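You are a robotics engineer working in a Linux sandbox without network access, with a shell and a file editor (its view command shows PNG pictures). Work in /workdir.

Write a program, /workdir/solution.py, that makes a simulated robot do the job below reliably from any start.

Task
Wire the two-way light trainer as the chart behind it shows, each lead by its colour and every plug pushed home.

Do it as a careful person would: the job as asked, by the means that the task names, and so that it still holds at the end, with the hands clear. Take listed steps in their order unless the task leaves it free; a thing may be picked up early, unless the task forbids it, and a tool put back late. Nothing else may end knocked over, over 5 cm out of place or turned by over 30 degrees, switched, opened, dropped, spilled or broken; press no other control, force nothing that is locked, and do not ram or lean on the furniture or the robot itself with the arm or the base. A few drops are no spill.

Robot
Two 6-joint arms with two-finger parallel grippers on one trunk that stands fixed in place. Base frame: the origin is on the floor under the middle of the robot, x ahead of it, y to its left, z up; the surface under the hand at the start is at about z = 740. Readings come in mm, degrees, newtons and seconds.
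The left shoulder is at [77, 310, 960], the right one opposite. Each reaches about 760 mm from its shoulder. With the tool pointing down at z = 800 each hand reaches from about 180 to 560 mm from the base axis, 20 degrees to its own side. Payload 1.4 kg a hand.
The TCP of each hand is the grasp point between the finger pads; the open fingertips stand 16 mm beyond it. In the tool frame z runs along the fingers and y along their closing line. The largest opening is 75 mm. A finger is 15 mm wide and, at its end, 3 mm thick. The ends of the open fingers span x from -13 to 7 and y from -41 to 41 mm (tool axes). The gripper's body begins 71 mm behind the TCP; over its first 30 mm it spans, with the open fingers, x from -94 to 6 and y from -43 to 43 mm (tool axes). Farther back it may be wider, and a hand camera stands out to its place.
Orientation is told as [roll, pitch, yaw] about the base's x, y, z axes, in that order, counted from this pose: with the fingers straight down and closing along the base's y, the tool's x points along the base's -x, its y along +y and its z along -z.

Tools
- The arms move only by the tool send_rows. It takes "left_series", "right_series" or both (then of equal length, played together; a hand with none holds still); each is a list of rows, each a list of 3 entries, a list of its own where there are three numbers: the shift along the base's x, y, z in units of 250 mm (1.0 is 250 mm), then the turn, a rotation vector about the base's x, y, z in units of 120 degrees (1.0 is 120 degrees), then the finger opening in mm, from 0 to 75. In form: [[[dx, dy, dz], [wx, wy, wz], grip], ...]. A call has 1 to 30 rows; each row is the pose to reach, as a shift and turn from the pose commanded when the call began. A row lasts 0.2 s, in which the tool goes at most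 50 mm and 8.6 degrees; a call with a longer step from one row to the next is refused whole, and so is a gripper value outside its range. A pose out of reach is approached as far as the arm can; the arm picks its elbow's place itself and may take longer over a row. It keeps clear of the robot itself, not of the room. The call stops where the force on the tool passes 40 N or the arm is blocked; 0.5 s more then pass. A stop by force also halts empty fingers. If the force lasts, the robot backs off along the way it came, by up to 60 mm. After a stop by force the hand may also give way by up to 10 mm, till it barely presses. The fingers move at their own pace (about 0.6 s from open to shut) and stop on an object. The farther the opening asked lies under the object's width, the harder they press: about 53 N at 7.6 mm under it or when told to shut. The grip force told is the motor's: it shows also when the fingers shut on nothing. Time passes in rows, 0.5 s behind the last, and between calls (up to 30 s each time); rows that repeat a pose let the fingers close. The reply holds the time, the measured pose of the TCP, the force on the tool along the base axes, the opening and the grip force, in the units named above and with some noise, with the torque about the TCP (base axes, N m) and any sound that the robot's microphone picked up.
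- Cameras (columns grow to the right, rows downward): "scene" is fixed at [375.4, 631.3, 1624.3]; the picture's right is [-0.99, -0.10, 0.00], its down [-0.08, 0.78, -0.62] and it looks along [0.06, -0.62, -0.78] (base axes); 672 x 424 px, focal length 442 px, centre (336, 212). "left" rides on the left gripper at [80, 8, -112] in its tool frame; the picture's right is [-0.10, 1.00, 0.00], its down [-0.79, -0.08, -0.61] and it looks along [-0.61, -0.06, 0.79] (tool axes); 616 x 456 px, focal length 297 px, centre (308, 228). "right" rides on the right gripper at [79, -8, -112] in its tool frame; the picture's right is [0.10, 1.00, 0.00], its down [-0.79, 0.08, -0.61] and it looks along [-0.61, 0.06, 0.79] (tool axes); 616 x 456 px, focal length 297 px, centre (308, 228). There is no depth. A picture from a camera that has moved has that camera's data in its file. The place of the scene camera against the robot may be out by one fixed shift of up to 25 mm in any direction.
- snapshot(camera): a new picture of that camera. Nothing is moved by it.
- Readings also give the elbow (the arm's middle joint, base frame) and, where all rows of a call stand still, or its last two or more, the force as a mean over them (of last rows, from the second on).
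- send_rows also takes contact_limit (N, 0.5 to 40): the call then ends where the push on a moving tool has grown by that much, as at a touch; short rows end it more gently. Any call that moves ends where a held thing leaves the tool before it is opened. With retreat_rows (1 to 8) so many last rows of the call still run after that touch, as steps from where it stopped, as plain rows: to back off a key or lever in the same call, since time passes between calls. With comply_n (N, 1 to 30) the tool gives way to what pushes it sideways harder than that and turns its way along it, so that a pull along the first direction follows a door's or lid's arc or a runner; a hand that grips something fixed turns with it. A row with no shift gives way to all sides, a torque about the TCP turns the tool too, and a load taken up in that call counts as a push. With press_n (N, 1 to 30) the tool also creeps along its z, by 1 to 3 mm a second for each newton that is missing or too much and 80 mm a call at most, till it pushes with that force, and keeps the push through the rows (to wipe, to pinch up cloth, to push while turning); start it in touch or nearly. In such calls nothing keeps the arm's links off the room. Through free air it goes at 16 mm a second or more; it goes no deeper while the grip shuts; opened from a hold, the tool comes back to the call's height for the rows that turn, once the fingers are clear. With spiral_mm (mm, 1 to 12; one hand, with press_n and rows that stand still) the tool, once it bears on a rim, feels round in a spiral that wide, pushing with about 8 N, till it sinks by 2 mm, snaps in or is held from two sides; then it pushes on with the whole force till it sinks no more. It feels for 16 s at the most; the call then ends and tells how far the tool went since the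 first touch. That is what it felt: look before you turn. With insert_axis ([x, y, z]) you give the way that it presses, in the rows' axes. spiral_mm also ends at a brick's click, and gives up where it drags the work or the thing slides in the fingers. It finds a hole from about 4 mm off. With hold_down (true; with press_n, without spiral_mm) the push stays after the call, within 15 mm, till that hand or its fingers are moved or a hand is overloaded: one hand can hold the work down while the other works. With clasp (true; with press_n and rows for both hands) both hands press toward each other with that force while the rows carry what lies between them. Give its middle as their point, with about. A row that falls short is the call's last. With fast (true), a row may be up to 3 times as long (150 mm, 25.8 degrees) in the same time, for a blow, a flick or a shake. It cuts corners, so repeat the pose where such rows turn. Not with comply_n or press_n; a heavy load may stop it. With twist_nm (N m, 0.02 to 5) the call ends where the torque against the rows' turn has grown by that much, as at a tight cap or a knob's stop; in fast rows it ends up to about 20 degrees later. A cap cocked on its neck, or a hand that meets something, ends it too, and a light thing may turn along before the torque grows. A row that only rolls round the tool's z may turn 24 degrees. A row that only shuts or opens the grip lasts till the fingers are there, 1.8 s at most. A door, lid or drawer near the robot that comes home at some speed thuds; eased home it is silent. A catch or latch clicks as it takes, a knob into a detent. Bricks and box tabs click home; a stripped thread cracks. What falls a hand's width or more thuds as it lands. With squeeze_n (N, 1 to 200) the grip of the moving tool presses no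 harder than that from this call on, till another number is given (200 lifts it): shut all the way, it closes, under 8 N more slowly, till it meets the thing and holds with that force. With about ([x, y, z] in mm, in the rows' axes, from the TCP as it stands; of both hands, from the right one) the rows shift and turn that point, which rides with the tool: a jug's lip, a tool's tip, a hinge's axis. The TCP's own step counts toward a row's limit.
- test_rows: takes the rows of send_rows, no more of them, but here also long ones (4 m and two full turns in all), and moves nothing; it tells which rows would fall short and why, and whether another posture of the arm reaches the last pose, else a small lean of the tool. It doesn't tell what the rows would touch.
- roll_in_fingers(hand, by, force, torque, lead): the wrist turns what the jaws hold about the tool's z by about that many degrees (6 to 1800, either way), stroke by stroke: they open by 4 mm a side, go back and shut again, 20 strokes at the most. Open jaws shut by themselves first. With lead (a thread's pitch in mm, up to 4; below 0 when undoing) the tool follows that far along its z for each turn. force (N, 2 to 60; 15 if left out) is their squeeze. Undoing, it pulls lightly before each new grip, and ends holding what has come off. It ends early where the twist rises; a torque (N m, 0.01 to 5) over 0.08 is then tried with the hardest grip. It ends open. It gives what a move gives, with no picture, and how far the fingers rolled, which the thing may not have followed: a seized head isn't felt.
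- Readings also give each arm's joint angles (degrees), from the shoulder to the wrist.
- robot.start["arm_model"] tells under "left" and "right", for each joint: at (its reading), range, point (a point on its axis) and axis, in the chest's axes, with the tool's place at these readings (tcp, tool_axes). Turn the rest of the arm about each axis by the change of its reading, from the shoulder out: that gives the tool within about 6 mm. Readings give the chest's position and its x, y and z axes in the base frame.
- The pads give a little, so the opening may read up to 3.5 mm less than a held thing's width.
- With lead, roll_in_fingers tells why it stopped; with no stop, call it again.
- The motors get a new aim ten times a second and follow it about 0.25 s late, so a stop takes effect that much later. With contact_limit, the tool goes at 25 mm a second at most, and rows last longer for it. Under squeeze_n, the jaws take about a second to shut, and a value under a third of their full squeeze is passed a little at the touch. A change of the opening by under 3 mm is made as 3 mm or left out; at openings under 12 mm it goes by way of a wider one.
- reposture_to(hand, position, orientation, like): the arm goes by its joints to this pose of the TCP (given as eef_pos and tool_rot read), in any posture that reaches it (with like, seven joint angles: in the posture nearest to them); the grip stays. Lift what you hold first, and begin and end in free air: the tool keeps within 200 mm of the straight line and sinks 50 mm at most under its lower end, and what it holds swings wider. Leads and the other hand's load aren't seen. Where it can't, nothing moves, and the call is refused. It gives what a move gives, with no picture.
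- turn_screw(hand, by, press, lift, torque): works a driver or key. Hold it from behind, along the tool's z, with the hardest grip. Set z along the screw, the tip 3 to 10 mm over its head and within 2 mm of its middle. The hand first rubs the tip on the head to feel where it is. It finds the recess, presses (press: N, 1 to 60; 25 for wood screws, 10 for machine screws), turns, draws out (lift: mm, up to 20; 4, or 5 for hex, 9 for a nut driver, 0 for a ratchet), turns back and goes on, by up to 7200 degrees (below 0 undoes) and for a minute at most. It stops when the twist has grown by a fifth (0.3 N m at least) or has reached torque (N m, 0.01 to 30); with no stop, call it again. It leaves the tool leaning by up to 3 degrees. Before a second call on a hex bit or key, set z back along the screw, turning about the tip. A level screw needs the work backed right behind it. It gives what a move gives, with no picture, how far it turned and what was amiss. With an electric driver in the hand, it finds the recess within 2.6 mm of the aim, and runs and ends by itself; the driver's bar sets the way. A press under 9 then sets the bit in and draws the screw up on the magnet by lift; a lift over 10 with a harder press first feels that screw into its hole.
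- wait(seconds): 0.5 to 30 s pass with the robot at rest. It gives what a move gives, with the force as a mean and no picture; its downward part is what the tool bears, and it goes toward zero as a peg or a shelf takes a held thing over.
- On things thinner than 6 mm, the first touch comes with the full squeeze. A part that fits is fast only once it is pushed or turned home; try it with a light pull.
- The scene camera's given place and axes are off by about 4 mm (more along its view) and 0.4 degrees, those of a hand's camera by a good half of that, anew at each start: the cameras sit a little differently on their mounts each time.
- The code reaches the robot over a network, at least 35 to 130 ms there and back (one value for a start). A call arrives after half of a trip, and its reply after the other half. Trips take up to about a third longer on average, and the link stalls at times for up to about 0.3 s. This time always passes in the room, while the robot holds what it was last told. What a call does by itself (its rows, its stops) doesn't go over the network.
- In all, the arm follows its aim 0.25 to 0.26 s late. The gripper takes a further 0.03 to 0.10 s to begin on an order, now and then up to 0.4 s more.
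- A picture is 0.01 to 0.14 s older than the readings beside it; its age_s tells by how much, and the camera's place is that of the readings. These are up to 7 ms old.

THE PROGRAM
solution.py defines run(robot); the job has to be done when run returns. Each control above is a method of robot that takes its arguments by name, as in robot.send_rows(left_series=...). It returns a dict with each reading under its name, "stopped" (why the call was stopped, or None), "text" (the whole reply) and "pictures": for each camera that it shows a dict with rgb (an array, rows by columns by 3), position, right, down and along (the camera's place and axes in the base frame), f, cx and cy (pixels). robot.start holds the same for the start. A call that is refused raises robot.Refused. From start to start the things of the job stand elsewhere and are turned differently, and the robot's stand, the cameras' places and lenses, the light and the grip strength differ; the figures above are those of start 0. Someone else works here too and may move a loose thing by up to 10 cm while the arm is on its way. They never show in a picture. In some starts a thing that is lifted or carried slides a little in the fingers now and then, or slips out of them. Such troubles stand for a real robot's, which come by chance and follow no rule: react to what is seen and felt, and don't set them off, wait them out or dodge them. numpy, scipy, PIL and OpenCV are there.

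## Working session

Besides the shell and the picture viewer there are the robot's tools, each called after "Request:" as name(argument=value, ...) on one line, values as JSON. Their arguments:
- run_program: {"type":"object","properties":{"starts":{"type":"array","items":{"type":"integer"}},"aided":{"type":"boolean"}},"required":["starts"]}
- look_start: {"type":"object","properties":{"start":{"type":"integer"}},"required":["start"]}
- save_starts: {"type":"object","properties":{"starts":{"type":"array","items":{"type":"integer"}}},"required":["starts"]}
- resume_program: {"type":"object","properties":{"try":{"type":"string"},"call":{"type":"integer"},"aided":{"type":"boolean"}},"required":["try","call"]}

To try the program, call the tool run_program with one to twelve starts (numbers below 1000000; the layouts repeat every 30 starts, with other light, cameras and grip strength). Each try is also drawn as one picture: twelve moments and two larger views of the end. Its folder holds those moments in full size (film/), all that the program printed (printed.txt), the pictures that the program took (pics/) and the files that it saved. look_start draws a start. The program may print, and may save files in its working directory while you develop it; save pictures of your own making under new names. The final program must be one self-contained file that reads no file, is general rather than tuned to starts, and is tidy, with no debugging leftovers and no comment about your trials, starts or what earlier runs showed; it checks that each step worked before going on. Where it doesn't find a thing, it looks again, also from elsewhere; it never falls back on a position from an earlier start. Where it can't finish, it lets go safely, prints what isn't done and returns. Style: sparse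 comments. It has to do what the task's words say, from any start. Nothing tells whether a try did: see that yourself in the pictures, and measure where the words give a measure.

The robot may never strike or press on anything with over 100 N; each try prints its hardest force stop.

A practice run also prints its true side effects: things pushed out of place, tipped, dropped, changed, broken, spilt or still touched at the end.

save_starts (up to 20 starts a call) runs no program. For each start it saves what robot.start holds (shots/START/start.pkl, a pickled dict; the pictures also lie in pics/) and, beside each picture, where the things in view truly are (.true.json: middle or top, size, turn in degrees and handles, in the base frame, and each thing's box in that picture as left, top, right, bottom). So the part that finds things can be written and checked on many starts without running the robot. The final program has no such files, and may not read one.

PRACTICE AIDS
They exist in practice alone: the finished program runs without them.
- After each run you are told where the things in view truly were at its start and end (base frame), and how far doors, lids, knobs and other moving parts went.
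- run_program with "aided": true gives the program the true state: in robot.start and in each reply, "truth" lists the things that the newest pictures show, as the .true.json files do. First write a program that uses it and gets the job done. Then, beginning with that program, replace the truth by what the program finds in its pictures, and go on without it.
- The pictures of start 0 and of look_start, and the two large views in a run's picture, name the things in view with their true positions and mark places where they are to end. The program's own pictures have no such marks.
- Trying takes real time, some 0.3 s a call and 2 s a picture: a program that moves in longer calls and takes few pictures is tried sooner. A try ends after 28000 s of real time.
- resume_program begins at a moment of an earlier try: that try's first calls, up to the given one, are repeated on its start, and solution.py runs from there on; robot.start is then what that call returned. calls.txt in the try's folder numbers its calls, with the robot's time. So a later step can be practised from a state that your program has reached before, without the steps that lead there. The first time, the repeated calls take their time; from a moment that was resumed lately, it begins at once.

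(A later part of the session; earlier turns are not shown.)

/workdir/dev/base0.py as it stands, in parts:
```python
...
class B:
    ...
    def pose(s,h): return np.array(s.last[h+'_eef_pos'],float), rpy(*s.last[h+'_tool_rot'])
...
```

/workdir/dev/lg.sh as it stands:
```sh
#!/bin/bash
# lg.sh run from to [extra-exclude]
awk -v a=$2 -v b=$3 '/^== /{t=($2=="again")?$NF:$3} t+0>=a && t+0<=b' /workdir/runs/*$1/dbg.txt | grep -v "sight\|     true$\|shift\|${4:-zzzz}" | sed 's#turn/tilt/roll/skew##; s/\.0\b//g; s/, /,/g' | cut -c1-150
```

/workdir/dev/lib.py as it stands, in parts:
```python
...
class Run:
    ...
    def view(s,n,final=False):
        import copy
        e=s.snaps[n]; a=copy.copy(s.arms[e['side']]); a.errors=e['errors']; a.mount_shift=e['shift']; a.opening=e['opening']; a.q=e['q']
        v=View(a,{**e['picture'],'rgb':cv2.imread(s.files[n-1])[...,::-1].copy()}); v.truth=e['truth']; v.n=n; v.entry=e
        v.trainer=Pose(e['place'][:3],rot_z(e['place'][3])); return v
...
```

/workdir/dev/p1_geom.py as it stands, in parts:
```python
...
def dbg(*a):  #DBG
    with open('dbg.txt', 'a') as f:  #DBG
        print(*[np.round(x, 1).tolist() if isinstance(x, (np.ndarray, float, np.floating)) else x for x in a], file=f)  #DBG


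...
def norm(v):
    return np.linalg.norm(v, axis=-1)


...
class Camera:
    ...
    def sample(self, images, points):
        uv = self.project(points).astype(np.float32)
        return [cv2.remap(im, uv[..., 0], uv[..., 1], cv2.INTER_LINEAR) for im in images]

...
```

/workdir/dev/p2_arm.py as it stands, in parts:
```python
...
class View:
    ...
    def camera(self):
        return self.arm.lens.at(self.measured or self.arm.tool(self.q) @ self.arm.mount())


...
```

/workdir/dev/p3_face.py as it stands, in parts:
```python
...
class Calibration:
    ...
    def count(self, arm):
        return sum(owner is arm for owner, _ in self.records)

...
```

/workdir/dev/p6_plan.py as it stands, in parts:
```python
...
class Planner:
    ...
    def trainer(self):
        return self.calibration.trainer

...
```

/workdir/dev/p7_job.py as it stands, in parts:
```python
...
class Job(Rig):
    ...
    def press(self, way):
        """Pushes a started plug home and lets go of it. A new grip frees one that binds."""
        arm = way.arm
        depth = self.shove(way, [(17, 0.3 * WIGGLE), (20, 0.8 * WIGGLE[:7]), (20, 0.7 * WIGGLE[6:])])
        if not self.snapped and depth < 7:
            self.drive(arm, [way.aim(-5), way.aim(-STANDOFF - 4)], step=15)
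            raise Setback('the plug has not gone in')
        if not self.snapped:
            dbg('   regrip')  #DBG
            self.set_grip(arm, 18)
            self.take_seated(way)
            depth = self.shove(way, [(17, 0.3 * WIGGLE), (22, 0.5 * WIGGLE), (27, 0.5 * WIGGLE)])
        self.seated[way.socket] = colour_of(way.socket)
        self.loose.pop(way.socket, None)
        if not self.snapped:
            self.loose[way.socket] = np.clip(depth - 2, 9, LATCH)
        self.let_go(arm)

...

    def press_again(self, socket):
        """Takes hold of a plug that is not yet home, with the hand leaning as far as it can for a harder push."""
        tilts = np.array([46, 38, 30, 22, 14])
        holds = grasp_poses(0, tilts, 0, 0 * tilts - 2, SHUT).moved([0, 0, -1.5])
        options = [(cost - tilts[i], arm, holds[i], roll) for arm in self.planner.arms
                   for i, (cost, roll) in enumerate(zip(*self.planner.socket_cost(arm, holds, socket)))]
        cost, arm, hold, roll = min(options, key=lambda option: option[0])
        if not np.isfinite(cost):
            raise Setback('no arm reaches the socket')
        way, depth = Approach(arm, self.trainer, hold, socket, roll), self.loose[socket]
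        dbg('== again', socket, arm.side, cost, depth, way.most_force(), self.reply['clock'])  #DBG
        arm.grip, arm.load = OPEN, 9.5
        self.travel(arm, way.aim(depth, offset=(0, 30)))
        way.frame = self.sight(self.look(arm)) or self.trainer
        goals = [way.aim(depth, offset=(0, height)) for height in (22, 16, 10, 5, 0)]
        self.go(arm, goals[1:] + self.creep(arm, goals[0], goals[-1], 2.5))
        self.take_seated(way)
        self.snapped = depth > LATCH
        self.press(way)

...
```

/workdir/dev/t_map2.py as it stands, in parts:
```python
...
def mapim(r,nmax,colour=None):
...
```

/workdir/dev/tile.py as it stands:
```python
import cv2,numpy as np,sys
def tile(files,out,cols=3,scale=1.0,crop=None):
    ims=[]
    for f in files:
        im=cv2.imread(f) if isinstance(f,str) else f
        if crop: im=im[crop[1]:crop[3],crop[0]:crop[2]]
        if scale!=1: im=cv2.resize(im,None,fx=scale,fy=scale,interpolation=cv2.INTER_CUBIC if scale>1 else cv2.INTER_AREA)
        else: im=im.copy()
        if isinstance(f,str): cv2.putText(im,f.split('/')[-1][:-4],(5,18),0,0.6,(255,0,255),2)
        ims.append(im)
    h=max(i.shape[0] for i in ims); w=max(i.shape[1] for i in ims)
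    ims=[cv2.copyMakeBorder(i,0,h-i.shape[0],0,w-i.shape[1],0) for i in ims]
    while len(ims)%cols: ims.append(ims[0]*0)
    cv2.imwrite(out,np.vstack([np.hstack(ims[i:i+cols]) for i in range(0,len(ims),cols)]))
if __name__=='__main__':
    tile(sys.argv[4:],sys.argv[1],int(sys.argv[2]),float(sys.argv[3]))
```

```bash
cd /workdir/dev && cat lib.py; cat t_map2.py
```

```text
import json,sys,os,glob
PARTS=[p for p in sorted(os.listdir('/workdir/dev')) if p[0]=='p' and p[1].isdigit() and p.endswith('.py')]
for _p in PARTS: exec(compile(open('/workdir/dev/'+_p).read(),'/workdir/dev/'+_p,'exec'))
np.set_printoptions(precision=1,suppress=True,linewidth=170)
def dbg(*a): pass
class Run:
    def __init__(s,name):
        s.dir=glob.glob(f'/workdir/runs/*{name}')[-1]
        s.log,s.start=pickle.load(open(s.dir+'/log.pkl','rb'))
        s.snaps={e['n']:e for t,e in s.log if t=='snap'}
        s.files=sorted((f for f in glob.glob(s.dir+'/pics/*.png') if not f.split('/')[-1].startswith('000') and 'scene' not in f),key=lambda f:int(f.split('/')[-1].split('_')[0]))
        s.arms={x:Arm(s.start,x) for x in SIDES}
    def view(s,n,final=False):
        import copy
        e=s.snaps[n]; a=copy.copy(s.arms[e['side']]); a.errors=e['errors']; a.mount_shift=e['shift']; a.opening=e['opening']; a.q=e['q']
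        v=View(a,{**e['picture'],'rgb':cv2.imread(s.files[n-1])[...,::-1].copy()}); v.truth=e['truth']; v.n=n; v.entry=e
        v.trainer=Pose(e['place'][:3],rot_z(e['place'][3])); return v
    def sheet(s,ns,cols=3,scale=0.8,out='/workdir/dev/t.png'):
        ims=[]
        for n in ns:
            im=cv2.imread(s.files[n-1])[::-1,::-1].copy(); cv2.putText(im,str(n),(5,22),0,0.8,(255,0,255),2); ims.append(im)
        tile(ims,out,cols,scale)
def zoomed(v,cam,centre,half=60,z=5):
    u,w=cam.project(np.array(centre,float))
    M=np.array([[z,0,(half-u)*z],[0,z,(half-w)*z]])
    im=cv2.warpAffine(np.ascontiguousarray(v.rgb[...,::-1]),M,(2*half*z,2*half*z),flags=cv2.INTER_CUBIC)
    return im,Camera(cam.pose,cam.f*z,cam.centre*z+M[:,2])
def outline(im,cam,solids,pose,col):
    for s in solids: cv2.polylines(im,[cv2.convexHull((cam.project(pose(s))*16).astype(np.int32))],True,col,1,cv2.LINE_AA,4)
from tile import tile
from lib import *
def scan_of(v):
    hidden=[v.trainer(s) for s in TRAINER_SOLIDS+[at_socket(k,HOME)(s) for k in v.entry['seated'] for s in SEATED_SOLIDS]]
    return TableScan(v.rgb,v.camera,v.free,hidden)
COL=dict(green=(0,200,0),blue=(255,80,0),brown=(30,50,120),black=(0,0,0),grey=(200,200,200),orange=(0,120,255))
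def mapim(r,nmax,colour=None):
    m=TableMap()
    ns=[n for n,e in r.snaps.items() if e['by']=='inspect' and n<=nmax]
    for n in ns[-16:]:
        v=r.view(n); m.update(scan_of(v),v.trainer)
    im=np.full(m.POINTS.shape,90,np.float32)
    for c,col in dict(wood=(130,190,220),**COL).items():
        a=m.layers[c][...,None]; im=im*(1-a)+a*np.array(col)
    im=cv2.resize(im.astype(np.uint8),None,fx=2,fy=2)
    if colour:
        ks=[k for k in CHART[colour] if k in v.entry['seated']]
        if len(ks)==1:
            path=m.trace(colour,cord_root(ks[0]),180,CORD_LENGTH[colour])
            cv2.polylines(im,[np.int32(np.c_[path[:,1]+560,path[:,0]+200])],False,(0,0,255),1)
    return im[::-1,::-1].copy(),m,v
if __name__=='__main__':
    r=Run(sys.argv[1])
    ims=[mapim(r,int(n),sys.argv[2])[0][-260:,200:920] for n in sys.argv[3:]]
    cv2.imwrite('t.png',cv2.resize(np.vstack(ims),None,fx=1.6,fy=1.6))
```

```bash
cd /workdir/dev && ls /workdir/runs | tail -12; cat > t_lay.py <<'E'
from t_map2 import *
ims=[]
for s in sys.argv[1:]:
    r=Run(s)
    n=[n for n,e in r.snaps.items() if e['by']=='inspect'][5]
    im=mapim(r,n)[0][-250:]
    cv2.putText(im,s,(5,20),0,0.6,(255,0,255),2)
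    ims.append(im)
cv2.imwrite('t.png',np.vstack(ims))
E
python3 t_lay.py 024_start3 024_start13 024_start15 024_start11 024_start2
```

```text
023_start7
023_start9
024_start10
024_start11
024_start12
024_start13
024_start15
024_start17
024_start2
024_start3
024_start6
024_start8
```

View /workdir/dev/t.png

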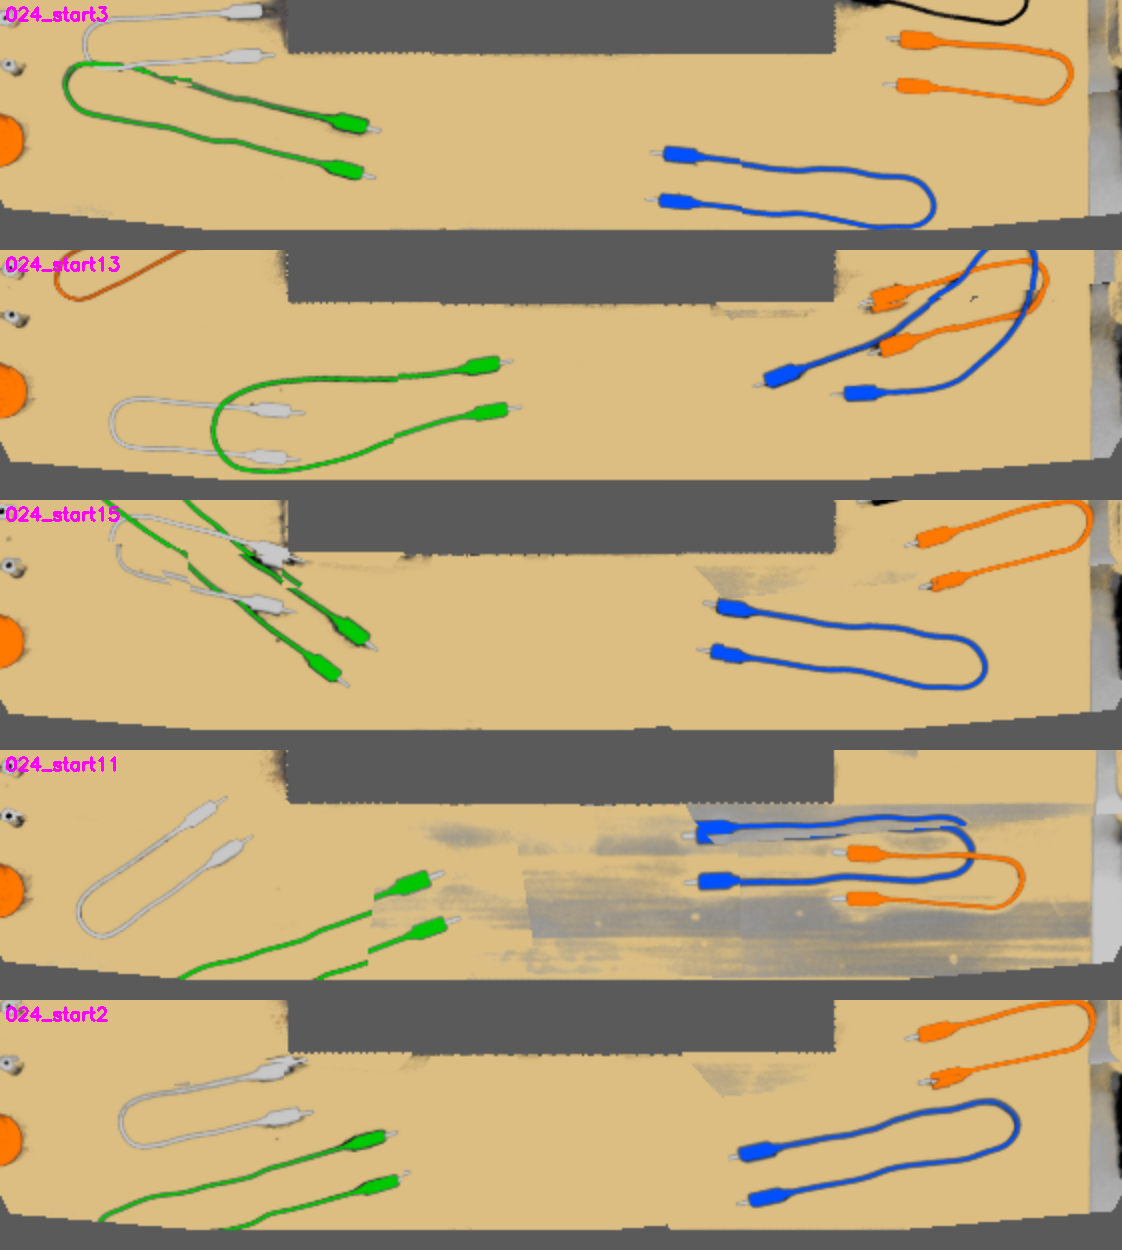

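```bash
cd /workdir/dev && cat > t_top.py <<'E'
from t_map2 import *
def top(r,ns,x0,x1,y0,y1,k=1.6):
    y,x=np.meshgrid(np.arange(y1,y0,-1/k),np.arange(x1,x0,-1/k))
    best=np.full(x.shape,1e9); out=np.zeros(x.shape+(3,),np.uint8)
    for n in ns:
        v=r.view(n); p=v.trainer(np.stack([x,y,0*x-38],-1).reshape(-1,3)).reshape(x.shape+(3,))
        im,fr=v.camera.sample([v.rgb,v.free],p); d=norm(p-v.camera.pose.p)+1e9*(fr<0.99)
        m=d<best; out[m]=im[m]; best=np.minimum(best,d)
    return out[...,::-1].copy()
if __name__=='__main__':
    ims=[]
    for s in sys.argv[1:]:
        name,side=s.split(':'); r=Run(name)
        ns=[n for n,e in r.snaps.items() if e['by']=='inspect'][:6]
        im=top(r,ns,-200,130,*((130,520) if side=='l' else (-520,-130)),k=1.3)
        cv2.putText(im,s,(5,20),0,0.6,(255,0,255),2); ims.append(im)
    tile(ims,'t.png',3,1.0)
E
python3 t_top.py 024_start11:r 024_start13:r 024_start15:l 024_start6:l 024_start8:l 024_start12:l
```

```text
(no output)
```

View /workdir/dev/t.png

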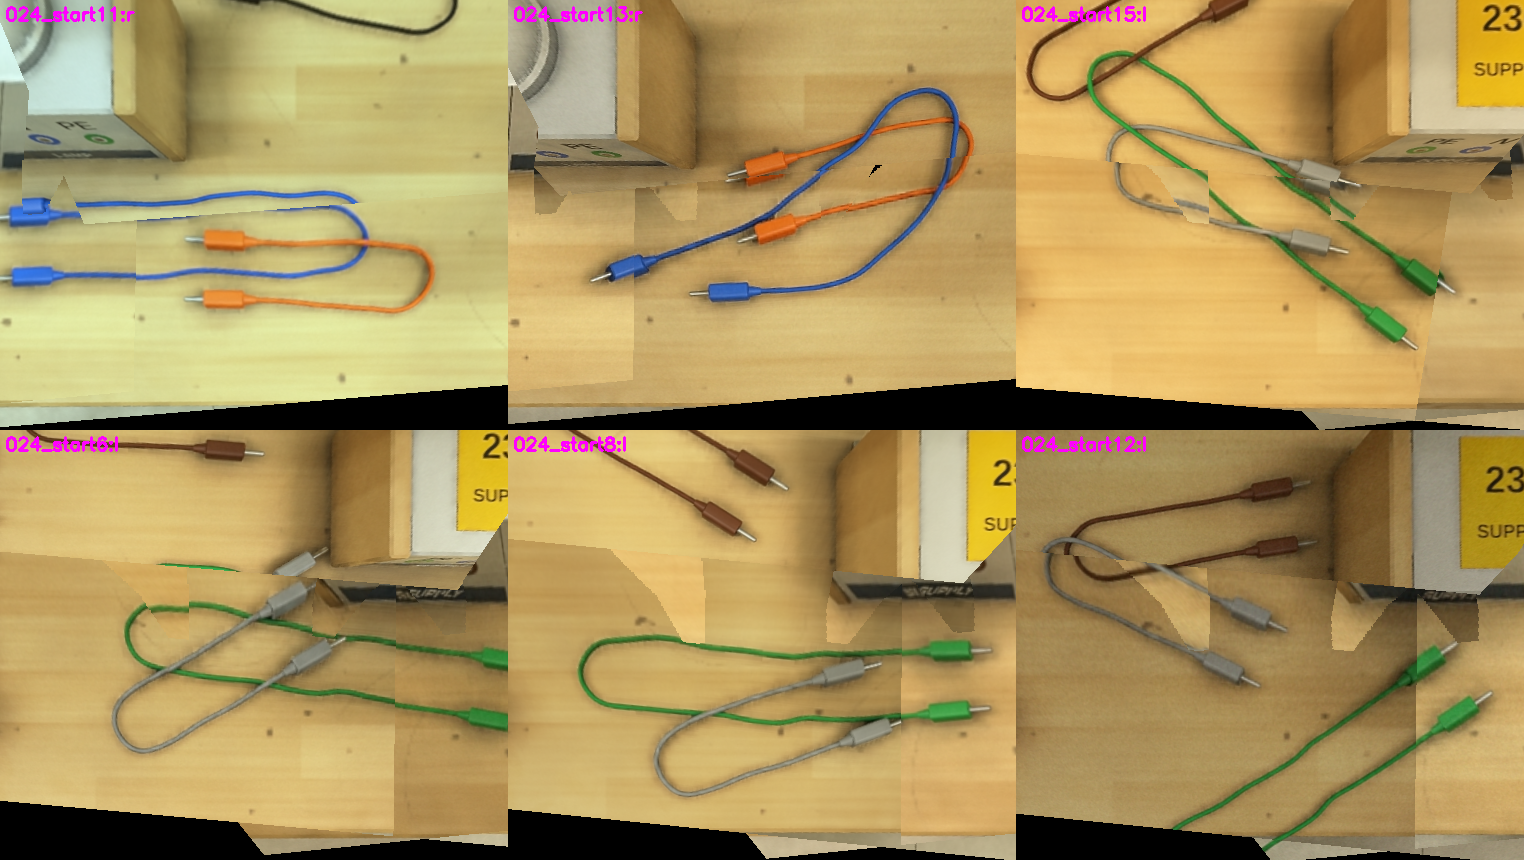

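```bash
cd /workdir/dev && python3 summ.py 024 | cut -c1-620
```

```text
start2:  |gre 62s11r.p3?p3? again11p1* 160s0l.p3?p3* |blu 226s1r..p3?p1* 307s10r.p1* |bla 352s4r....p1* 468s6l.p1* |gre 514s5l.p3?p2* 606s7r.p1* |bro 655s3l..p3* 745s2l.p3* |ora 792s8r.p3?p2* 876s9r.p2* g0=0.9 again0p1* END 977.9 [] 
start3:  |blu 56s1r.p3?p3* 132s10r.p1* |gre 174s11lR 216s11r.p3?p1* 281t!EMPTY 319tT 365s0r!STAND 379s0ltT 403s0rR!CAUGHT 444s0l!HELD 472s0l!HELD |bla 504s4r!NOTTHERE 526s4r.p1* 597s6r.p2* |gre 641t!LOST |bro 674s3l.p3* 754s2l.p3?p3? again2p3?p3* |ora 852s8r.p3?p1* 936s9r.p3?p3? again9p3?p3* g2=1.3 g10=1.9 g11=1.9 again11p3?p3? |gre 1097s0ltR again11p3?p3? 1177s0ltRR!HELD again11p3?p3? 1266s0l.p3?p3? again0p1* again11p3?p3? again10p3?p3? |gre 1448t!LOST again2p1* g2=4.0 g6=1.0 g9=1.7 again6p1* 1530t!LOST again2p3?p3? again9p1* g2=4.0 1642t!LOST again2p3?p3? g2=4.0 1726t!LOST again2p3?p3? g2=4.0 END 1811.4 [2, 5, 
start6:  |blu 64s1r.p2* 115s10r....p3?p2* |gre 204s11rR 250s11r.p3?p1* 321tT 364s0l.p3?p3? again0p2* |bla 463s4r..p1* 568s6l.p3?!LEFT 618s6ltT 660s6l!NOTTHERE 668s6l.p3?p3? again6p1* |gre 754s7ltT 800s5l.p1* 879s7r.p3?p3? again7p1* |bro 966s3l.p1* 1055s2l.p3?p3? again2p1* |ora 1137s8r!EMPTY 1165s8rtT 1192s8r.p1* 1265s9r.p1* g3=1.1 g5=0.8 g8=1.4 again5p1* again3p1* again8p1* END 1415.6 [] 
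start8:  |blu 62s1r.p1* 113s10r.p1* |gre 160s11r.p1* 225s0lR!CAUGHT 269s0ltT 310s0lR!CAUGHT 351s0l.p3?p3? again0p1* |bla 432s4r.p3?p3? again4p1* 564s6r.p3?p2* |gre 632s7r.p3?p3? again7p1* 743s5r.p3?p3? again5p2* |bro 835s3l.p3?p3? again3p1* 954s2l.p1* |ora 999s8rt 1026s8r.p3?p2* 1116s9r.p1* g8=1.0 g6=1.3 again6p1* again8p1* END 1247.0 [] 
start10:  |gre 60s11r.p3?p3? again11p1* 150s0l....p1* |blu 238s1r.p3?p3* 315s10rt....p3?R!NOTIN 420s10r.p3?p3? again10!LEFT 489s10rtT 534s10r.p3?p3? again10p1* |bla 623s6r.p3?p2* 733s4l.p3?p2* |gre 797s7rR 862s7r.p3?p3? again7p1* 981s5l....p3?p3? again5p1* |bro 1092s3l.p3?p3* 1180s2l.p1* |ora 1224s8r.p3?p2* 1308s9r.p3?p3? again9p1* END 1411.3 [] 
start11:  |gre 62s11r.p3?p3? again11p1* 154s0l.p1* |blu 203s1r!NOTTHERE 219s1r!NOTTHERE 235s1rtT 264s1r.p2* 322s10rt..........p3?p3? again10p3?p3? |bla 534s6r.p2* 611s4l.p3?p3? again4p1* |gre 697s5l.p3?p3? again5p3* 818s7rt!NOTTHERE 862s7rtT!CAUGHT 917s7r!NOTTHERE 955s7rtT 1006s7rt!NOTTHERE 1052s7rtT 1110s7rtT 1174s7r!STAND |bro 1200s3l.p3?p3? again3p1* 1332s2l.p1* |ora 1376s9rt!STAND 1400s8rtT 1424s8rtT 1448s9r!NOTTHERE 1462s8r..........R!NOPIN 1628s8r!NOTTHERE 1643s8r.p1* 1710tT 1748s9r.p2* g0=1.5 g10=4.0 again0p1* again10!LEFT |blu 1854s10r..........R!NOPIN 2039s10rtT 2083s10r....p3?p3? again10p1* END 2200.2 [
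start12:  |blu 58s1r..p1* 124s10r.p1* |gre 169s11r.p3?p1* 238s0lR!CAUGHT 282s0l.p3?p2* |bla 345s6r..p3?p1* 443s4r.p3?p3? again4p1* |gre 538s5l.p1* 625s7r.p3?p3? again7p1* |bro 714s3l.p1* 789s2l.p2* |ora 835s8rtT 864s8r..p1* 944s9r..p1* g9=1.5 g11=1.9 again11p3?p3? again9p1* g11=0.8 again11p1* END 1113.2 [] 
start13:  |gre 59s11r.p3?p3? again11p1* 152s0l.p3?p2* |blu 220s1l!NOTTHERE 240s1rtT 291t!LOST |bla 328s6r.p3?p3? again6p1* 463s4l.p1* |gre 508t!LOST |bro 548s3l.p1* 614s2l.p1* |ora 657s8r.p3?p2* 743s9r.p3?p2* |blu 822t!LOST |gre 847s5lt!NOTTHERE 883s7rt!NOTTHERE 934t!LOST |blu 987t!LOST |gre 1010t!LOST |blu 1051t!LOST |gre 1076s5rt!NOTTHERE 1108t!LOST |blu 1156t!LOST |gre 1179t!LOST END 1223.6 [1, 5, 7, 10] 
start15:  |blu 57s1r.p1* 116s10r.p3?p1* |gre 173s11lR 218s11rR!UNCLEAN 269s11rt.p3?p3? again11p1* 358s0l.p3?p3? again0p1* |bla 450s4r.p2* 532s6l.p3?p3? again6p1* |gre 618s5lt!EMPTY 676s5ltT 740s5r.p3?p3? again5p3?p1* 868s7rt!REACH 877s7l!NOTTHERE 896s7l!NOTTHERE 916s7ltT 940s7l!NOTTHERE 954s7l!NOTTHERE |bro 973s3rR!LINE 1052s3l.p3?!LEFT 1123s3l.p3?p3? again3p3?p2* 1241s2l.p3?p1* |ora 1296s8r.p3?p3? again8p1* 1411s9r.p3?p3? again9p2* |gre 1516tT 1571tT!CAUGHT 1622s7rt!NOTTHERE 1660t!EMPTY 1710tT 1758tT 1814tT 1866s7r!NOTTHERE 1898t!FAT g2=0.8 1968t!FAT 2016s7rt!NOTTHERE 2063s7rt!NOTTHERE 2113s7r!NOTTHERE 2150s7ltT
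start17:  |blu 39s1r.p3?p2* 107s10rR 137s10r.p3?p3?!NOARM |gre 197s11rR 241s11r~~~~!LINE 263s11rt~~.p3?p3? again11p1* 350tT 388s0r.p1* |bla 429s6r.p3?p3? again6p1* 535s4r.p1* |gre 578tT 623s5r.p3?p3? again5p1* 728s7rt!the hand met something on 744s7rt~!STAND 760s7rt.p3?p3? again7p3?p1* |bro 855t!EMPTY 897s3rR 956s3r.p3?p3* 1050s2r.p3?p2* |ora 1108s8r.......p3?R!NOTIN 1251s8r.p3?p3? again8p3?p3? 1373s9rR again8p2* 1426s9r.p3?p3?!NOARM g0=0.8 g2=0.8 g9=6.1 g10=7.7 again0p1*!NOARM again2p1*!NOARM g9=6.3 g10=7.9!NOARM!NOARM g9=6.2 g10=7.9!NOARM!NOARM g9=6.2 g10=7.8!NOARM!NOARM g9=6.1 g10=7.8 END 1583.5 [9, 10] 
```

```bash
cd /workdir/dev && cat > t_press.py <<'E'
import glob,re,sys,numpy as np
rows=[]
for f in sorted(glob.glob('/workdir/runs/%s*/dbg.txt'%sys.argv[1])):
    cur=None; tilt=None
    for l in open(f):
        w=l.split()
        if l.startswith(' plan'): tilt=float(w[-4]); s=int(w[2]); side=w[3][0]; kind='first'
        elif l.startswith('== again'): tilt=46; s=int(w[2]); side=w[3][0]; kind='again'
        elif l.startswith('   regrip'): kind+='+re'
        elif l.startswith('   push'):
            v=[float(x) for x in re.findall(r'-?\d+\.?\d*',l)]
            if cur is None: cur=dict(run=f.split('/')[-2],kind=kind,tilt=tilt,s=s,side=side,p=[])
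            cur['p'].append((v,w[-1]=='True'))
        elif l.startswith('   eased') and cur: 
            cur['eased']=[float(x) for x in re.findall(r'-?\d+\.?\d*',l)]; rows.append(cur); cur=None
import collections
st=collections.defaultdict(list)
for r in rows:
    k=next((i+1 for i,(v,s) in enumerate(r['p']) if s),0); r['k']=k
    st[r['kind'],r['tilt']].append(k)
for k in sorted(st): print(k,len(st[k]),[st[k].count(i) for i in (1,2,3,0)])
for kind in ('first','first+re','again'):
  for name,sel in (('p1',lambda r:r['k']==1),('fail',lambda r:r['k']==0)):
    a=np.array([r['p'][0][0][:7] for r in rows if r['kind']==kind and sel(r) and r['tilt'] in(25,46)])
    print(kind,name,len(a),'mean',a.mean(0).round(1),'sd',a.std(0).round(1))
if len(sys.argv)>2:
  for r in rows:
    if r['kind']=='first' and r['run'].endswith(tuple(sys.argv[2:])): print(r['run'][4:],r['s'],r['side'],r['tilt'],r['k'],[v[1:7] for v,s in r['p']][0],r['p'][-1][0][1:7],r['eased'])
E
python3 t_press.py 024 start8 start2
```

```text
('again', 46) 64 [43, 4, 1, 16]
('again+re', 46) 16 [2, 1, 2, 11]
('first', 16.0) 5 [0, 0, 0, 5]
('first', 25.0) 92 [25, 5, 1, 61]
('first', 34.0) 14 [5, 2, 2, 5]
('first', 42.0) 7 [3, 1, 0, 3]
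('first+re', 16.0) 4 [0, 0, 0, 4]
('first+re', 25.0) 58 [6, 12, 2, 38]
('first+re', 34.0) 5 [0, 2, 3, 0]
('first+re', 42.0) 3 [2, 0, 0, 1]
first p1 25 mean [ 17.   22.    0.2   1.7 -16.   -0.3   1.2] sd [0.  2.3 2.8 1.  2.2 1.6 1.7]
first fail 61 mean [ 17.   17.9  -0.4   1.3 -17.1  -0.4   2. ] sd [0.  2.1 3.  0.9 2.2 1.6 1.9]
first+re p1 6 mean [ 17.   21.2   0.6   1.7 -16.2   0.2   1.9] sd [0.  2.4 2.7 0.7 2.7 1.7 1.4]
first+re fail 38 mean [ 17.   18.4  -0.3   1.  -18.3  -0.4   2.3] sd [0.  2.1 2.9 1.  2.1 1.7 2.2]
again p1 43 mean [ 18.6  19.5   0.8   1.8 -19.6  -0.1   5. ] sd [2.3 2.1 4.9 1.8 4.6 1.3 3.3]
again fail 16 mean [ 17.   16.4   1.3   2.  -19.8  -0.6   5.5] sd [0.  2.  2.7 1.5 2.5 1.1 3.3]
start2 11 r 25.0 0 [17.4, -0.8, 1.3, -14.4, -0.2, 2.9] [18.3, -0.6, 1.6, -22.9, -1.3, 2.6] [13.1, 1.7, -0.4, 1.8, 0.9, -1.2]
start2 0 l 25.0 0 [17.5, 2.4, 2.1, -15.8, 1.3, 1.7] [18.9, 2.7, 2.3, -17.8, -0.8, 2.1] [13.3, -1.9, -0.3, -0.3, 0.2, 2.1]
start2 1 r 42.0 0 [17.0, -5.8, 3.4, -15.7, 3.3, 5.7] [18.9, -6.9, 2.3, -20.9, -4.5, 3.9] [11.4, 0.0, 2.0, -2.0, 0.0, 2.9]
start2 10 r 34.0 1 [21.8, -0.8, 3.3, -14.0, 0.0, 1.4] [22.8, -1.2, 3.6, -18.8, -0.5, 1.4] [17.5, 1.3, 0.6, -2.6, 0.3, 2.1]
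start2 4 r 42.0 1 [21.2, -3.9, 3.3, -15.7, 0.5, 3.9] [22.5, -5.1, 3.0, -22.5, -2.6, 4.8] [16.4, -0.1, 1.4, -1.9, -0.4, 2.8]
start2 6 l 25.0 1 [23.3, 6.0, 0.3, -16.2, 0.4, 2.3] [25.4, 7.2, 0.6, -20.4, 0.3, 4.3] [16.6, -1.0, -0.8, 0.6, -0.7, -0.3]
start2 5 l 25.0 0 [18.8, 5.3, 1.7, -16.8, 2.1, 1.6] [20.8, 6.4, 2.0, -18.0, 1.3, 0.3] [14.7, -0.7, 0.1, 0.3, -1.0, 1.8]
start2 7 r 25.0 1 [20.6, -2.4, 1.6, -12.8, 1.0, 0.8] [22.1, -3.2, 2.3, -18.3, 1.9, 0.4] [15.3, 1.1, -0.2, 0.5, 0.1, 1.2]
start2 3 l 34.0 3 [17.2, 4.5, 2.3, -14.7, 0.5, -0.3] [22.4, 5.3, 2.7, -20.2, 0.9, 2.6] [15.7, -1.8, -0.2, -1.6, -0.2, 0.6]
start2 2 l 25.0 3 [17.3, 4.0, 1.3, -16.2, 0.2, 0.3] [22.6, 4.5, 2.6, -18.8, 0.7, 0.4] [16.3, -1.6, -0.4, 1.6, 0.1, 1.0]
start2 8 r 25.0 0 [17.0, -2.0, 2.1, -17.8, -1.4, 4.0] [19.3, -1.9, 2.9, -15.8, 1.4, -0.5] [13.9, 0.7, 0.6, -1.4, 0.4, 2.0]
start2 9 r 25.0 2 [18.8, -1.7, 1.3, -15.1, 0.3, 1.5] [22.2, -2.1, 2.0, -19.3, -0.5, 2.6] [16.6, 0.8, -0.5, -0.5, 0.3, 0.8]
start8 1 r 34.0 1 [23.0, -4.7, 1.6, -15.1, 2.0, 1.2] [24.7, -6.1, 1.6, -19.8, 3.6, 5.6] [15.8, 0.8, 0.6, -0.0, 1.0, -0.5]
start8 10 r 34.0 1 [23.0, -0.2, 2.4, -12.2, -0.6, -2.0] [24.2, -0.5, 3.3, -17.5, 0.0, -1.0] [18.8, 1.2, 0.2, 1.6, -0.5, 0.3]
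start8 11 r 25.0 1 [19.5, 1.4, 2.3, -19.6, -1.0, 4.2] [20.8, 1.3, 2.9, -23.1, -1.0, 2.8] [15.5, 1.6, -0.1, -0.7, -0.6, 3.3]
start8 0 l 25.0 0 [19.8, 0.1, 0.2, -14.6, 2.0, -0.3] [21.3, 0.1, 0.8, -17.5, -1.4, -2.8] [15.2, -2.2, -1.5, 1.4, 0.2, 0.6]
start8 4 r 25.0 0 [20.0, -3.1, 1.2, -18.6, -1.9, 5.1] [20.4, -3.6, 1.1, -20.4, -2.6, 4.4] [13.6, 0.6, -0.3, -1.1, -0.5, 1.8]
start8 6 r 25.0 0 [17.0, -2.2, 1.7, -19.7, -1.8, 1.3] [17.8, -2.7, 1.6, -22.3, -1.7, 4.4] [11.9, 1.6, -0.1, 0.2, 0.9, 0.1]
start8 7 r 25.0 0 [18.7, -2.0, 1.9, -16.3, -0.0, 0.8] [19.4, -2.2, 2.3, -19.1, 0.8, 2.9] [13.3, 1.4, 0.3, 1.6, 0.4, 0.9]
start8 5 r 25.0 0 [20.8, -2.3, 1.1, -15.1, -1.7, 1.2] [21.8, -3.3, 1.6, -18.4, 0.7, 2.8] [15.5, 1.7, -0.4, -0.2, 0.3, -0.5]
start8 3 l 25.0 0 [18.6, 1.6, 0.3, -18.7, 0.6, -0.1] [19.2, 1.9, 0.7, -21.1, 0.6, 0.5] [12.5, -1.0, -0.6, 0.5, -1.4, 2.8]
start8 2 l 25.0 1 [23.9, 1.3, 1.0, -17.6, 0.1, -1.6] [25.5, 1.8, 1.5, -23.8, 1.7, -0.5] [18.6, -1.0, -0.6, -1.4, -0.1, 0.3]
start8 8 r 25.0 0 [16.8, -1.4, 2.3, -15.2, -0.6, 2.6] [18.6, -1.5, 2.9, -15.5, 0.2, -2.3] [13.0, 1.6, 0.4, -1.5, -1.2, 3.0]
start8 9 r 25.0 1 [21.7, -1.8, 0.7, -13.9, -1.5, 0.0] [23.0, -1.9, 1.2, -21.6, -0.9, 0.3] [17.0, 0.5, -1.4, 0.7, 0.5, 0.0]
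```

```bash
cd /workdir/dev && ./lg.sh 024_start6 560 570 "scan" | tail -14; echo; ./lg.sh 024_start15 1050 1055 "scan" | tail -13; echo; ./lg.sh 024_start10 315 480 "scan\|crept\|touch" | tail -52
```

```text
  lifted 68 11 stray [0,0,0]
   hold [-0.4,-0.2,3.7] 84
   hold [0,0,0.5] 84
  seen [-21.9,1.2,2.9] [([-37.5,-17.1,4.2],-3,86)]
    crept 2 [1.3,0.9,0.4]
   met (0,0) [10.6,1.2,1] F [-2.4,1.3,-0.1]
   tried [16.7,4.3,1.7] F [-11.1,2.4,-0.6]
   push 17 [19.5,5.8,2.1] F [-14.9,1.3,2.9] [0.3,0.3] False
   push 20 [21.4,6.6,2.8] F [-18.2,-2.9,5.8] [0.8,0] False
   push 20 [21.4,6.5,2.6] F [-18.7,1.1,4.4] [0,0.7] False
   eased [11.6,-1.6,-2.7] F [-0.5,-1.9,2.6]
   regrip
  setback with plug: the plug has left its socket
  SETBACK the plug has left its socket

  landing 0 [-110,275] 83.8
   hold [1.2,0.3,-1.8] 58
  seen [-12.7,-3,9.5] [([-36.6,-11.1,11.3],-1,90)]
    crept 3 [-0.9,-0.3,-0.3]
   met (0,0) [10.3,1.8,1.6] F [-4.4,1,0.1]
   tried [12.9,4.3,1.8] F [-13.1,2.2,1.9]
   push 17 [14.6,5.6,2.9] F [-16.8,0.4,0.1] [0.3,0.3] False
   push 20 [15.4,6.3,3] F [-17.6,1.3,3.6] [0.8,0] False
   push 20 [15.5,6.1,3] F [-17.3,0.8,0.1] [0,0.7] False
   eased [9,1.8,-0.2] F [-0.2,-0.5,-0.7]
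   regrip
  setback with plug: the plug has left its socket
  SETBACK the plug has left its socket

== blue 420.3 [0,1,11]
 plan blue 10 right 0 0 9.199999809265137 [-60.1,-153] -37.7  0 25 0 0 True
  grip 11.1
  lifted 54 11.1 stray [0,0]
   hold [-2,-0.2,0.4] 109
   hold [-0.4,0,0.2] 104
  seen [-17,12.6,1.6] [([-36.6,29.9,1.5],4,90)]
  !! lag [-1.7,0.3,0.1,2.5,3.3,-1.8] q [16.1,23.3,124.8,4.5,96.3,10.6] F [-1.8,5.9,0.3]
   met (0,0) [2.9,-2.9,-1.8] F [-4.1,4.7,-1.7]
   tried [9.8,-2.7,-0] F [-11.3,4.2,1.1]
   push 17 [12.4,-1.2,0.8] F [-18.8,-0.7,2.7] [0.3,0.3] False
   push 20 [13,-1.5,1.1] F [-19.4,-0.4,3.2] [0.8,0] False
   push 20 [13.5,-1.4,1.1] F [-22,0.6,3.4] [0,0.7] False
   eased [7.4,0.4,-0.9] F [-1.5,1.9,0.9]
   regrip
   push 17 [12.6,-1.7,0.3] F [-19.8,-0.9,3.3] [0.3,0.3] False
   push 22 [14.1,-1.9,0.8] F [-24.7,-1.7,5.7] [0.5,0.5] False
  !! 473.6 stopped in row 8 (right hand): the arm was blocked; the commanded pose is now the measured None
   push 24.2 [-6.5,-0.6,-4.7] F [-0.2,0.4,0.4] [0.5,0.5] False
   eased [3,0.3,-1.9] F [-2.8,1.7,1.9]
  !! lag [0.2,-1.7,-0.4,5.8,-0.8,0.3] q [15.3,17,117.9,12.2,97.9,9.7] F [-0.3,-0.4,-1.2]
== again 10 right -42.5 9 30 478.5
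  SETBACK the plug has left its socket
```

```bash
cd /workdir/dev && python3 - <<'E'
from lib import *
ims=[]
for name,t0,t1 in (('024_start6',585,616),('024_start15',1090,1120),('024_start10',430,488)):
    r=Run(name); ns=[n for n,e in r.snaps.items() if t0<=e['clock']<=t1 and e['by'] in('insert','take_seated','press_again')]
    print(name,[(n,r.snaps[n]['by'],r.snaps[n]['clock']) for n in ns])
    for n in ns[-2:] if name[-1]!='0' else ns[:4]:
        im=cv2.imread(r.files[n-1])[::-1,::-1][90:330,130:430].copy(); cv2.putText(im,name[-2:]+' '+str(n),(5,22),0,0.6,(255,0,255),2); ims.append(im)
tile(ims,'t.png',4,1.25)
E
```

```text
024_start6 [(69, 'insert', 595.4), (70, 'take_seated', 615.6)]
024_start15 [(123, 'insert', 1098.2)]
024_start10 [(55, 'insert', 439.8), (56, 'take_seated', 464.0), (57, 'press_again', 479.5), (58, 'take_seated', 485.7)]
```

View /workdir/dev/t.png

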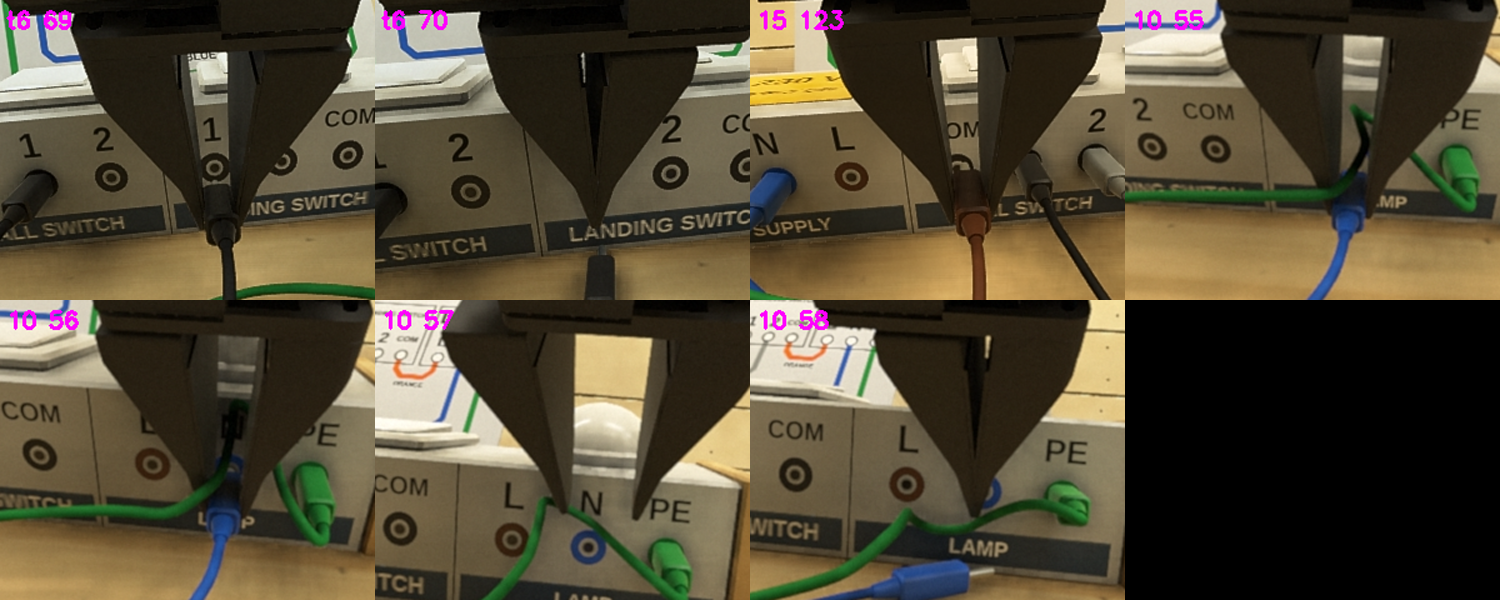

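```bash
cd /workdir/dev && grep -h "sight 69 \|calibrated" /workdir/runs/024_start6/dbg.txt | cut -c1-200; grep -h "sight 123 \|calibrated" /workdir/runs/024_start15/dbg.txt| cut -c1-200; cat p3_face.py | sed -n 60,179p
```

```text
calibrated left [437.9, -62.7, 781.0, -0.5] [-0.0, 0.4, 1.4, 5.9, 2.1, -2.1, 0.1, 0.2, -0.2, 0.0, -0.0]
calibrated right [455.9, -49.6, 780.2, 2.7] [3.3, -0.2, 0.3, -0.2, 0.9, -0.3, 0.2, -0.0, 0.3, -0.2, -0.2]
  sight 69 left 133 87 [-2.6, 3.1, -0.5] [0.7, 0.6, -0.1]
calibrated left [504.3, -25.1, 780.0, -1.0] [-0.0, 0.2, 0.7, 2.3, 0.4, 3.0, 0.2, 0.2, -0.2, -0.2, -0.1]
calibrated right [514.4, -11.9, 779.9, 1.0] [0.7, -0.3, 0.5, -0.4, -0.3, 0.1, 0.2, 0.1, 0.1, -0.2, 0.0]
  sight 123 left 91 77 [-0.1, -1.4, 0.9] [-0.0, -0.0, -0.2]
        small = cv2.resize(draw_panel(), None, fx=k / 8, fy=k / 8, interpolation=cv2.INTER_AREA)
        self.image = blur(small, np.hypot(sigma, 0.45) * k)
        self.gradient = -k * np.stack(np.gradient(self.image)[::-1], -1)
        y, z = self.points[..., 1], self.points[..., 2]
        self.valid = ((np.abs(y) < 252) & (z > -37.5) & (z < 40)).astype(np.float32)

    def cells(self, a):
        n, (h, w) = CELL * self.k, a.shape[:2]
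        return a.reshape(h // n, n, w // n, n, -1).transpose(0, 2, 1, 3, 4).reshape(h * w // n ** 2, n * n, -1)


class Panel:
    """Finds a camera's pose in the trainer frame by matching the printed front panel."""

    def __init__(self):
        self.levels = [PanelLevel(1, 2.5, 0.3), PanelLevel(1, 1.2, 0.5), PanelLevel(2, 0.5, 0.6)]
        self.bands = band_pass(self.levels[1].image, self.levels[1].valid)

    def slide(self, grey, free, camera, reach):
        image, mask = camera.sample([grey, free], panel_grid(PANEL_Y + reach[0], PANEL_Z + reach[1]))
        match = cv2.matchTemplate(band_pass(image, (mask > 0.99).astype(np.float32)), self.bands, cv2.TM_CCORR)
        _, best, _, (col, row) = cv2.minMaxLoc(match)
        return best, camera.at(camera.pose.moved([0, col - reach[0], row - reach[1]]))

    def refine(self, grey, free, camera, schedule):
        """Returns the camera, the matched cells, their share of those in view, and the covariance."""
        prior, total = np.diag([20.0 ** -2] * 3 + [np.radians(3) ** -2] * 3), np.zeros(6)
        for level in (self.levels[i] for i in schedule):
            image, mask = camera.sample([grey, free], level.points)
            mask = (mask > 0.99).astype(np.float32)
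            w = level.cells((blur(mask, level.sigma * level.k) > 0.9) * level.valid)
            count = w.sum(1, keepdims=True) + 1e-6
            seen, drawn, gradient = [
                (a - (a * w).sum(1, keepdims=True) / count) * w for a in
                map(level.cells, (masked_blur(image, mask, level.sigma * level.k), level.image, level.gradient))]
            dd, ss = (drawn ** 2).sum((1, 2)) + 1e-6, (seen ** 2).sum((1, 2)) + 1e-6
            match, gain = (seen * drawn).sum((1, 2)) / np.sqrt(dd * ss), np.sqrt(ss / dd)
            usable = (count.ravel() > 0.4 * w.shape[1]) & (dd > 100 * count.ravel())
            if usable.sum() < 10:
                return camera, 0, 0.0, None
            relative = gain / np.median(gain[usable])
            weight = 6 * (usable & (match > level.least) & (relative > 0.35) & (relative < 2.5)) / (dd * (1.06 - match))
            gradient = gradient - drawn * (gradient * drawn).sum(1, keepdims=True) / dd[:, None, None]
            H = gradient.transpose(0, 2, 1) @ gradient * weight[:, None, None]
            b = (gradient * (drawn - seen / gain[:, None, None])).sum(1) * weight[:, None]
            ray = level.cells(level.points).mean(1) - camera.pose.p
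            motion = np.concatenate([np.tile(np.eye(3), (len(ray), 1, 1)),
                                     np.cross(np.eye(3), ray[:, None]).transpose(0, 2, 1)], 2)
            J = motion[:, 1:] - ray[:, 1:, None] / ray[:, :1, None] * motion[:, :1]
            information = (J.transpose(0, 2, 1) @ H @ J).sum(0) + prior
            step = np.linalg.solve(information, np.einsum('cia,ci->a', J, b) - prior @ total)
            total += step
            camera = camera.at(Pose(camera.pose.p - step[:3], rot(-np.degrees(step[3:])) @ camera.pose.R))
        matched = int((match[usable] > 0.75).sum())
        return camera, matched, matched / usable.sum(), np.linalg.inv(information)

    def locate(self, view, guesses, reach, hidden=()):
        grey = view.rgb[..., :2].min(-1).astype(np.float32)
        free = view.free * (1 - guesses[0].silhouette(hidden, grey.shape, 2))
        starts = sorted((self.slide(grey, free, g, reach) for g in guesses), key=lambda s: -s[0])[:5]
        rough = [self.refine(grey, free, camera, (0, 0, 0, 1, 1)) for _, camera in starts]
        return self.refine(grey, free, max(rough, key=lambda r: r[1])[0], (1, 2, 2, 2))


class Calibration:
    """Fits the trainer's place and the arms' errors to sightings of the panel and touches of the table."""
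    SPREAD = np.array([1.0, 0.7, 0.7, 2.5, 2.5, 2.5, 0.3, 0.3, 0.3, 0.3, 0.3])
    AHEAD = np.array([0.0, 0.0, 180.0])

    def __init__(self, arms):
        self.arms, self.records = arms, []
        self.place = np.array([0.0, 0.0, TABLE + SOCKET_HEIGHT, 0.0])

    @property
    def trainer(self):
        return Pose(self.place[:3], rot_z(self.place[3]))

    def count(self, arm):
        return sum(owner is arm for owner, _ in self.records)

    def add_sighting(self, view, seen, covariance):
        arm, q, G = view.arm, view.q, np.diag([1.0] * 3 + [np.degrees(1)] * 3)
        G[:3, 3:] = np.cross(np.eye(3), seen.R @ self.AHEAD).T
        spread = 9 * G @ covariance @ G.T + np.diag([0.8 ** 2] * 3 + [0.25 ** 2] * 3)
        whiten = np.linalg.cholesky(np.linalg.inv(spread)).T

        def misfit(place, errors):
            camera = Pose(place[:3], rot_z(place[3])).inv() @ arm.tool(q, errors) @ arm.mount(errors)
            return whiten @ np.r_[seen(self.AHEAD) - camera(self.AHEAD), rotvec(seen.R @ camera.R.T)]

        self.add(arm, misfit)

    def add_touch(self, arm):
        q, tips = arm.q, fingertips(arm.opening)
        self.add(arm, lambda place, errors: arm.tool(q, errors)(tips)[:, 2:].min(0) - TABLE)

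    def add(self, arm, misfit):
        self.records.append((arm, misfit))
        x = np.concatenate([self.place] + [arm.errors for arm in self.arms])
        spread = np.r_[1e3, 1e3, 1.5, 1e2, self.SPREAD, self.SPREAD]
        mean = np.r_[self.place[:2], TABLE + SOCKET_HEIGHT, self.place[3], np.zeros(22)]
        rows = []
        for arm, misfit in self.records[:12] + self.records[12:][-28:]:
            index = np.r_[:4, np.arange(11) + 4 + 11 * self.arms.index(arm)]
            r = misfit(x[:4], x[index[4:]])
            J = np.zeros((len(r), len(x)))
            for i, y in zip(index, x[index] + 0.05 * np.eye(15)):
                J[:, i] = (misfit(y[:4], y[4:]) - r) / 0.05
            rows.append((r, J))
        step = np.zeros(len(x))
        for i in range(5):
            A, b = np.diag(spread ** -2.0), (mean - x) / spread ** 2
            for r, J in rows:
                weight = 1 / (1 + norm(r + J @ step) ** 2 / (4 + 2 * len(r))) if i else 1.0
                A, b = A + weight * J.T @ J, b - weight * J.T @ r
            step = np.linalg.solve(A, b)
        x = x + step
        self.place = x[:4]
        for i, arm in enumerate(self.arms):
            arm.errors = x[4 + 11 * i:15 + 11 * i]
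```

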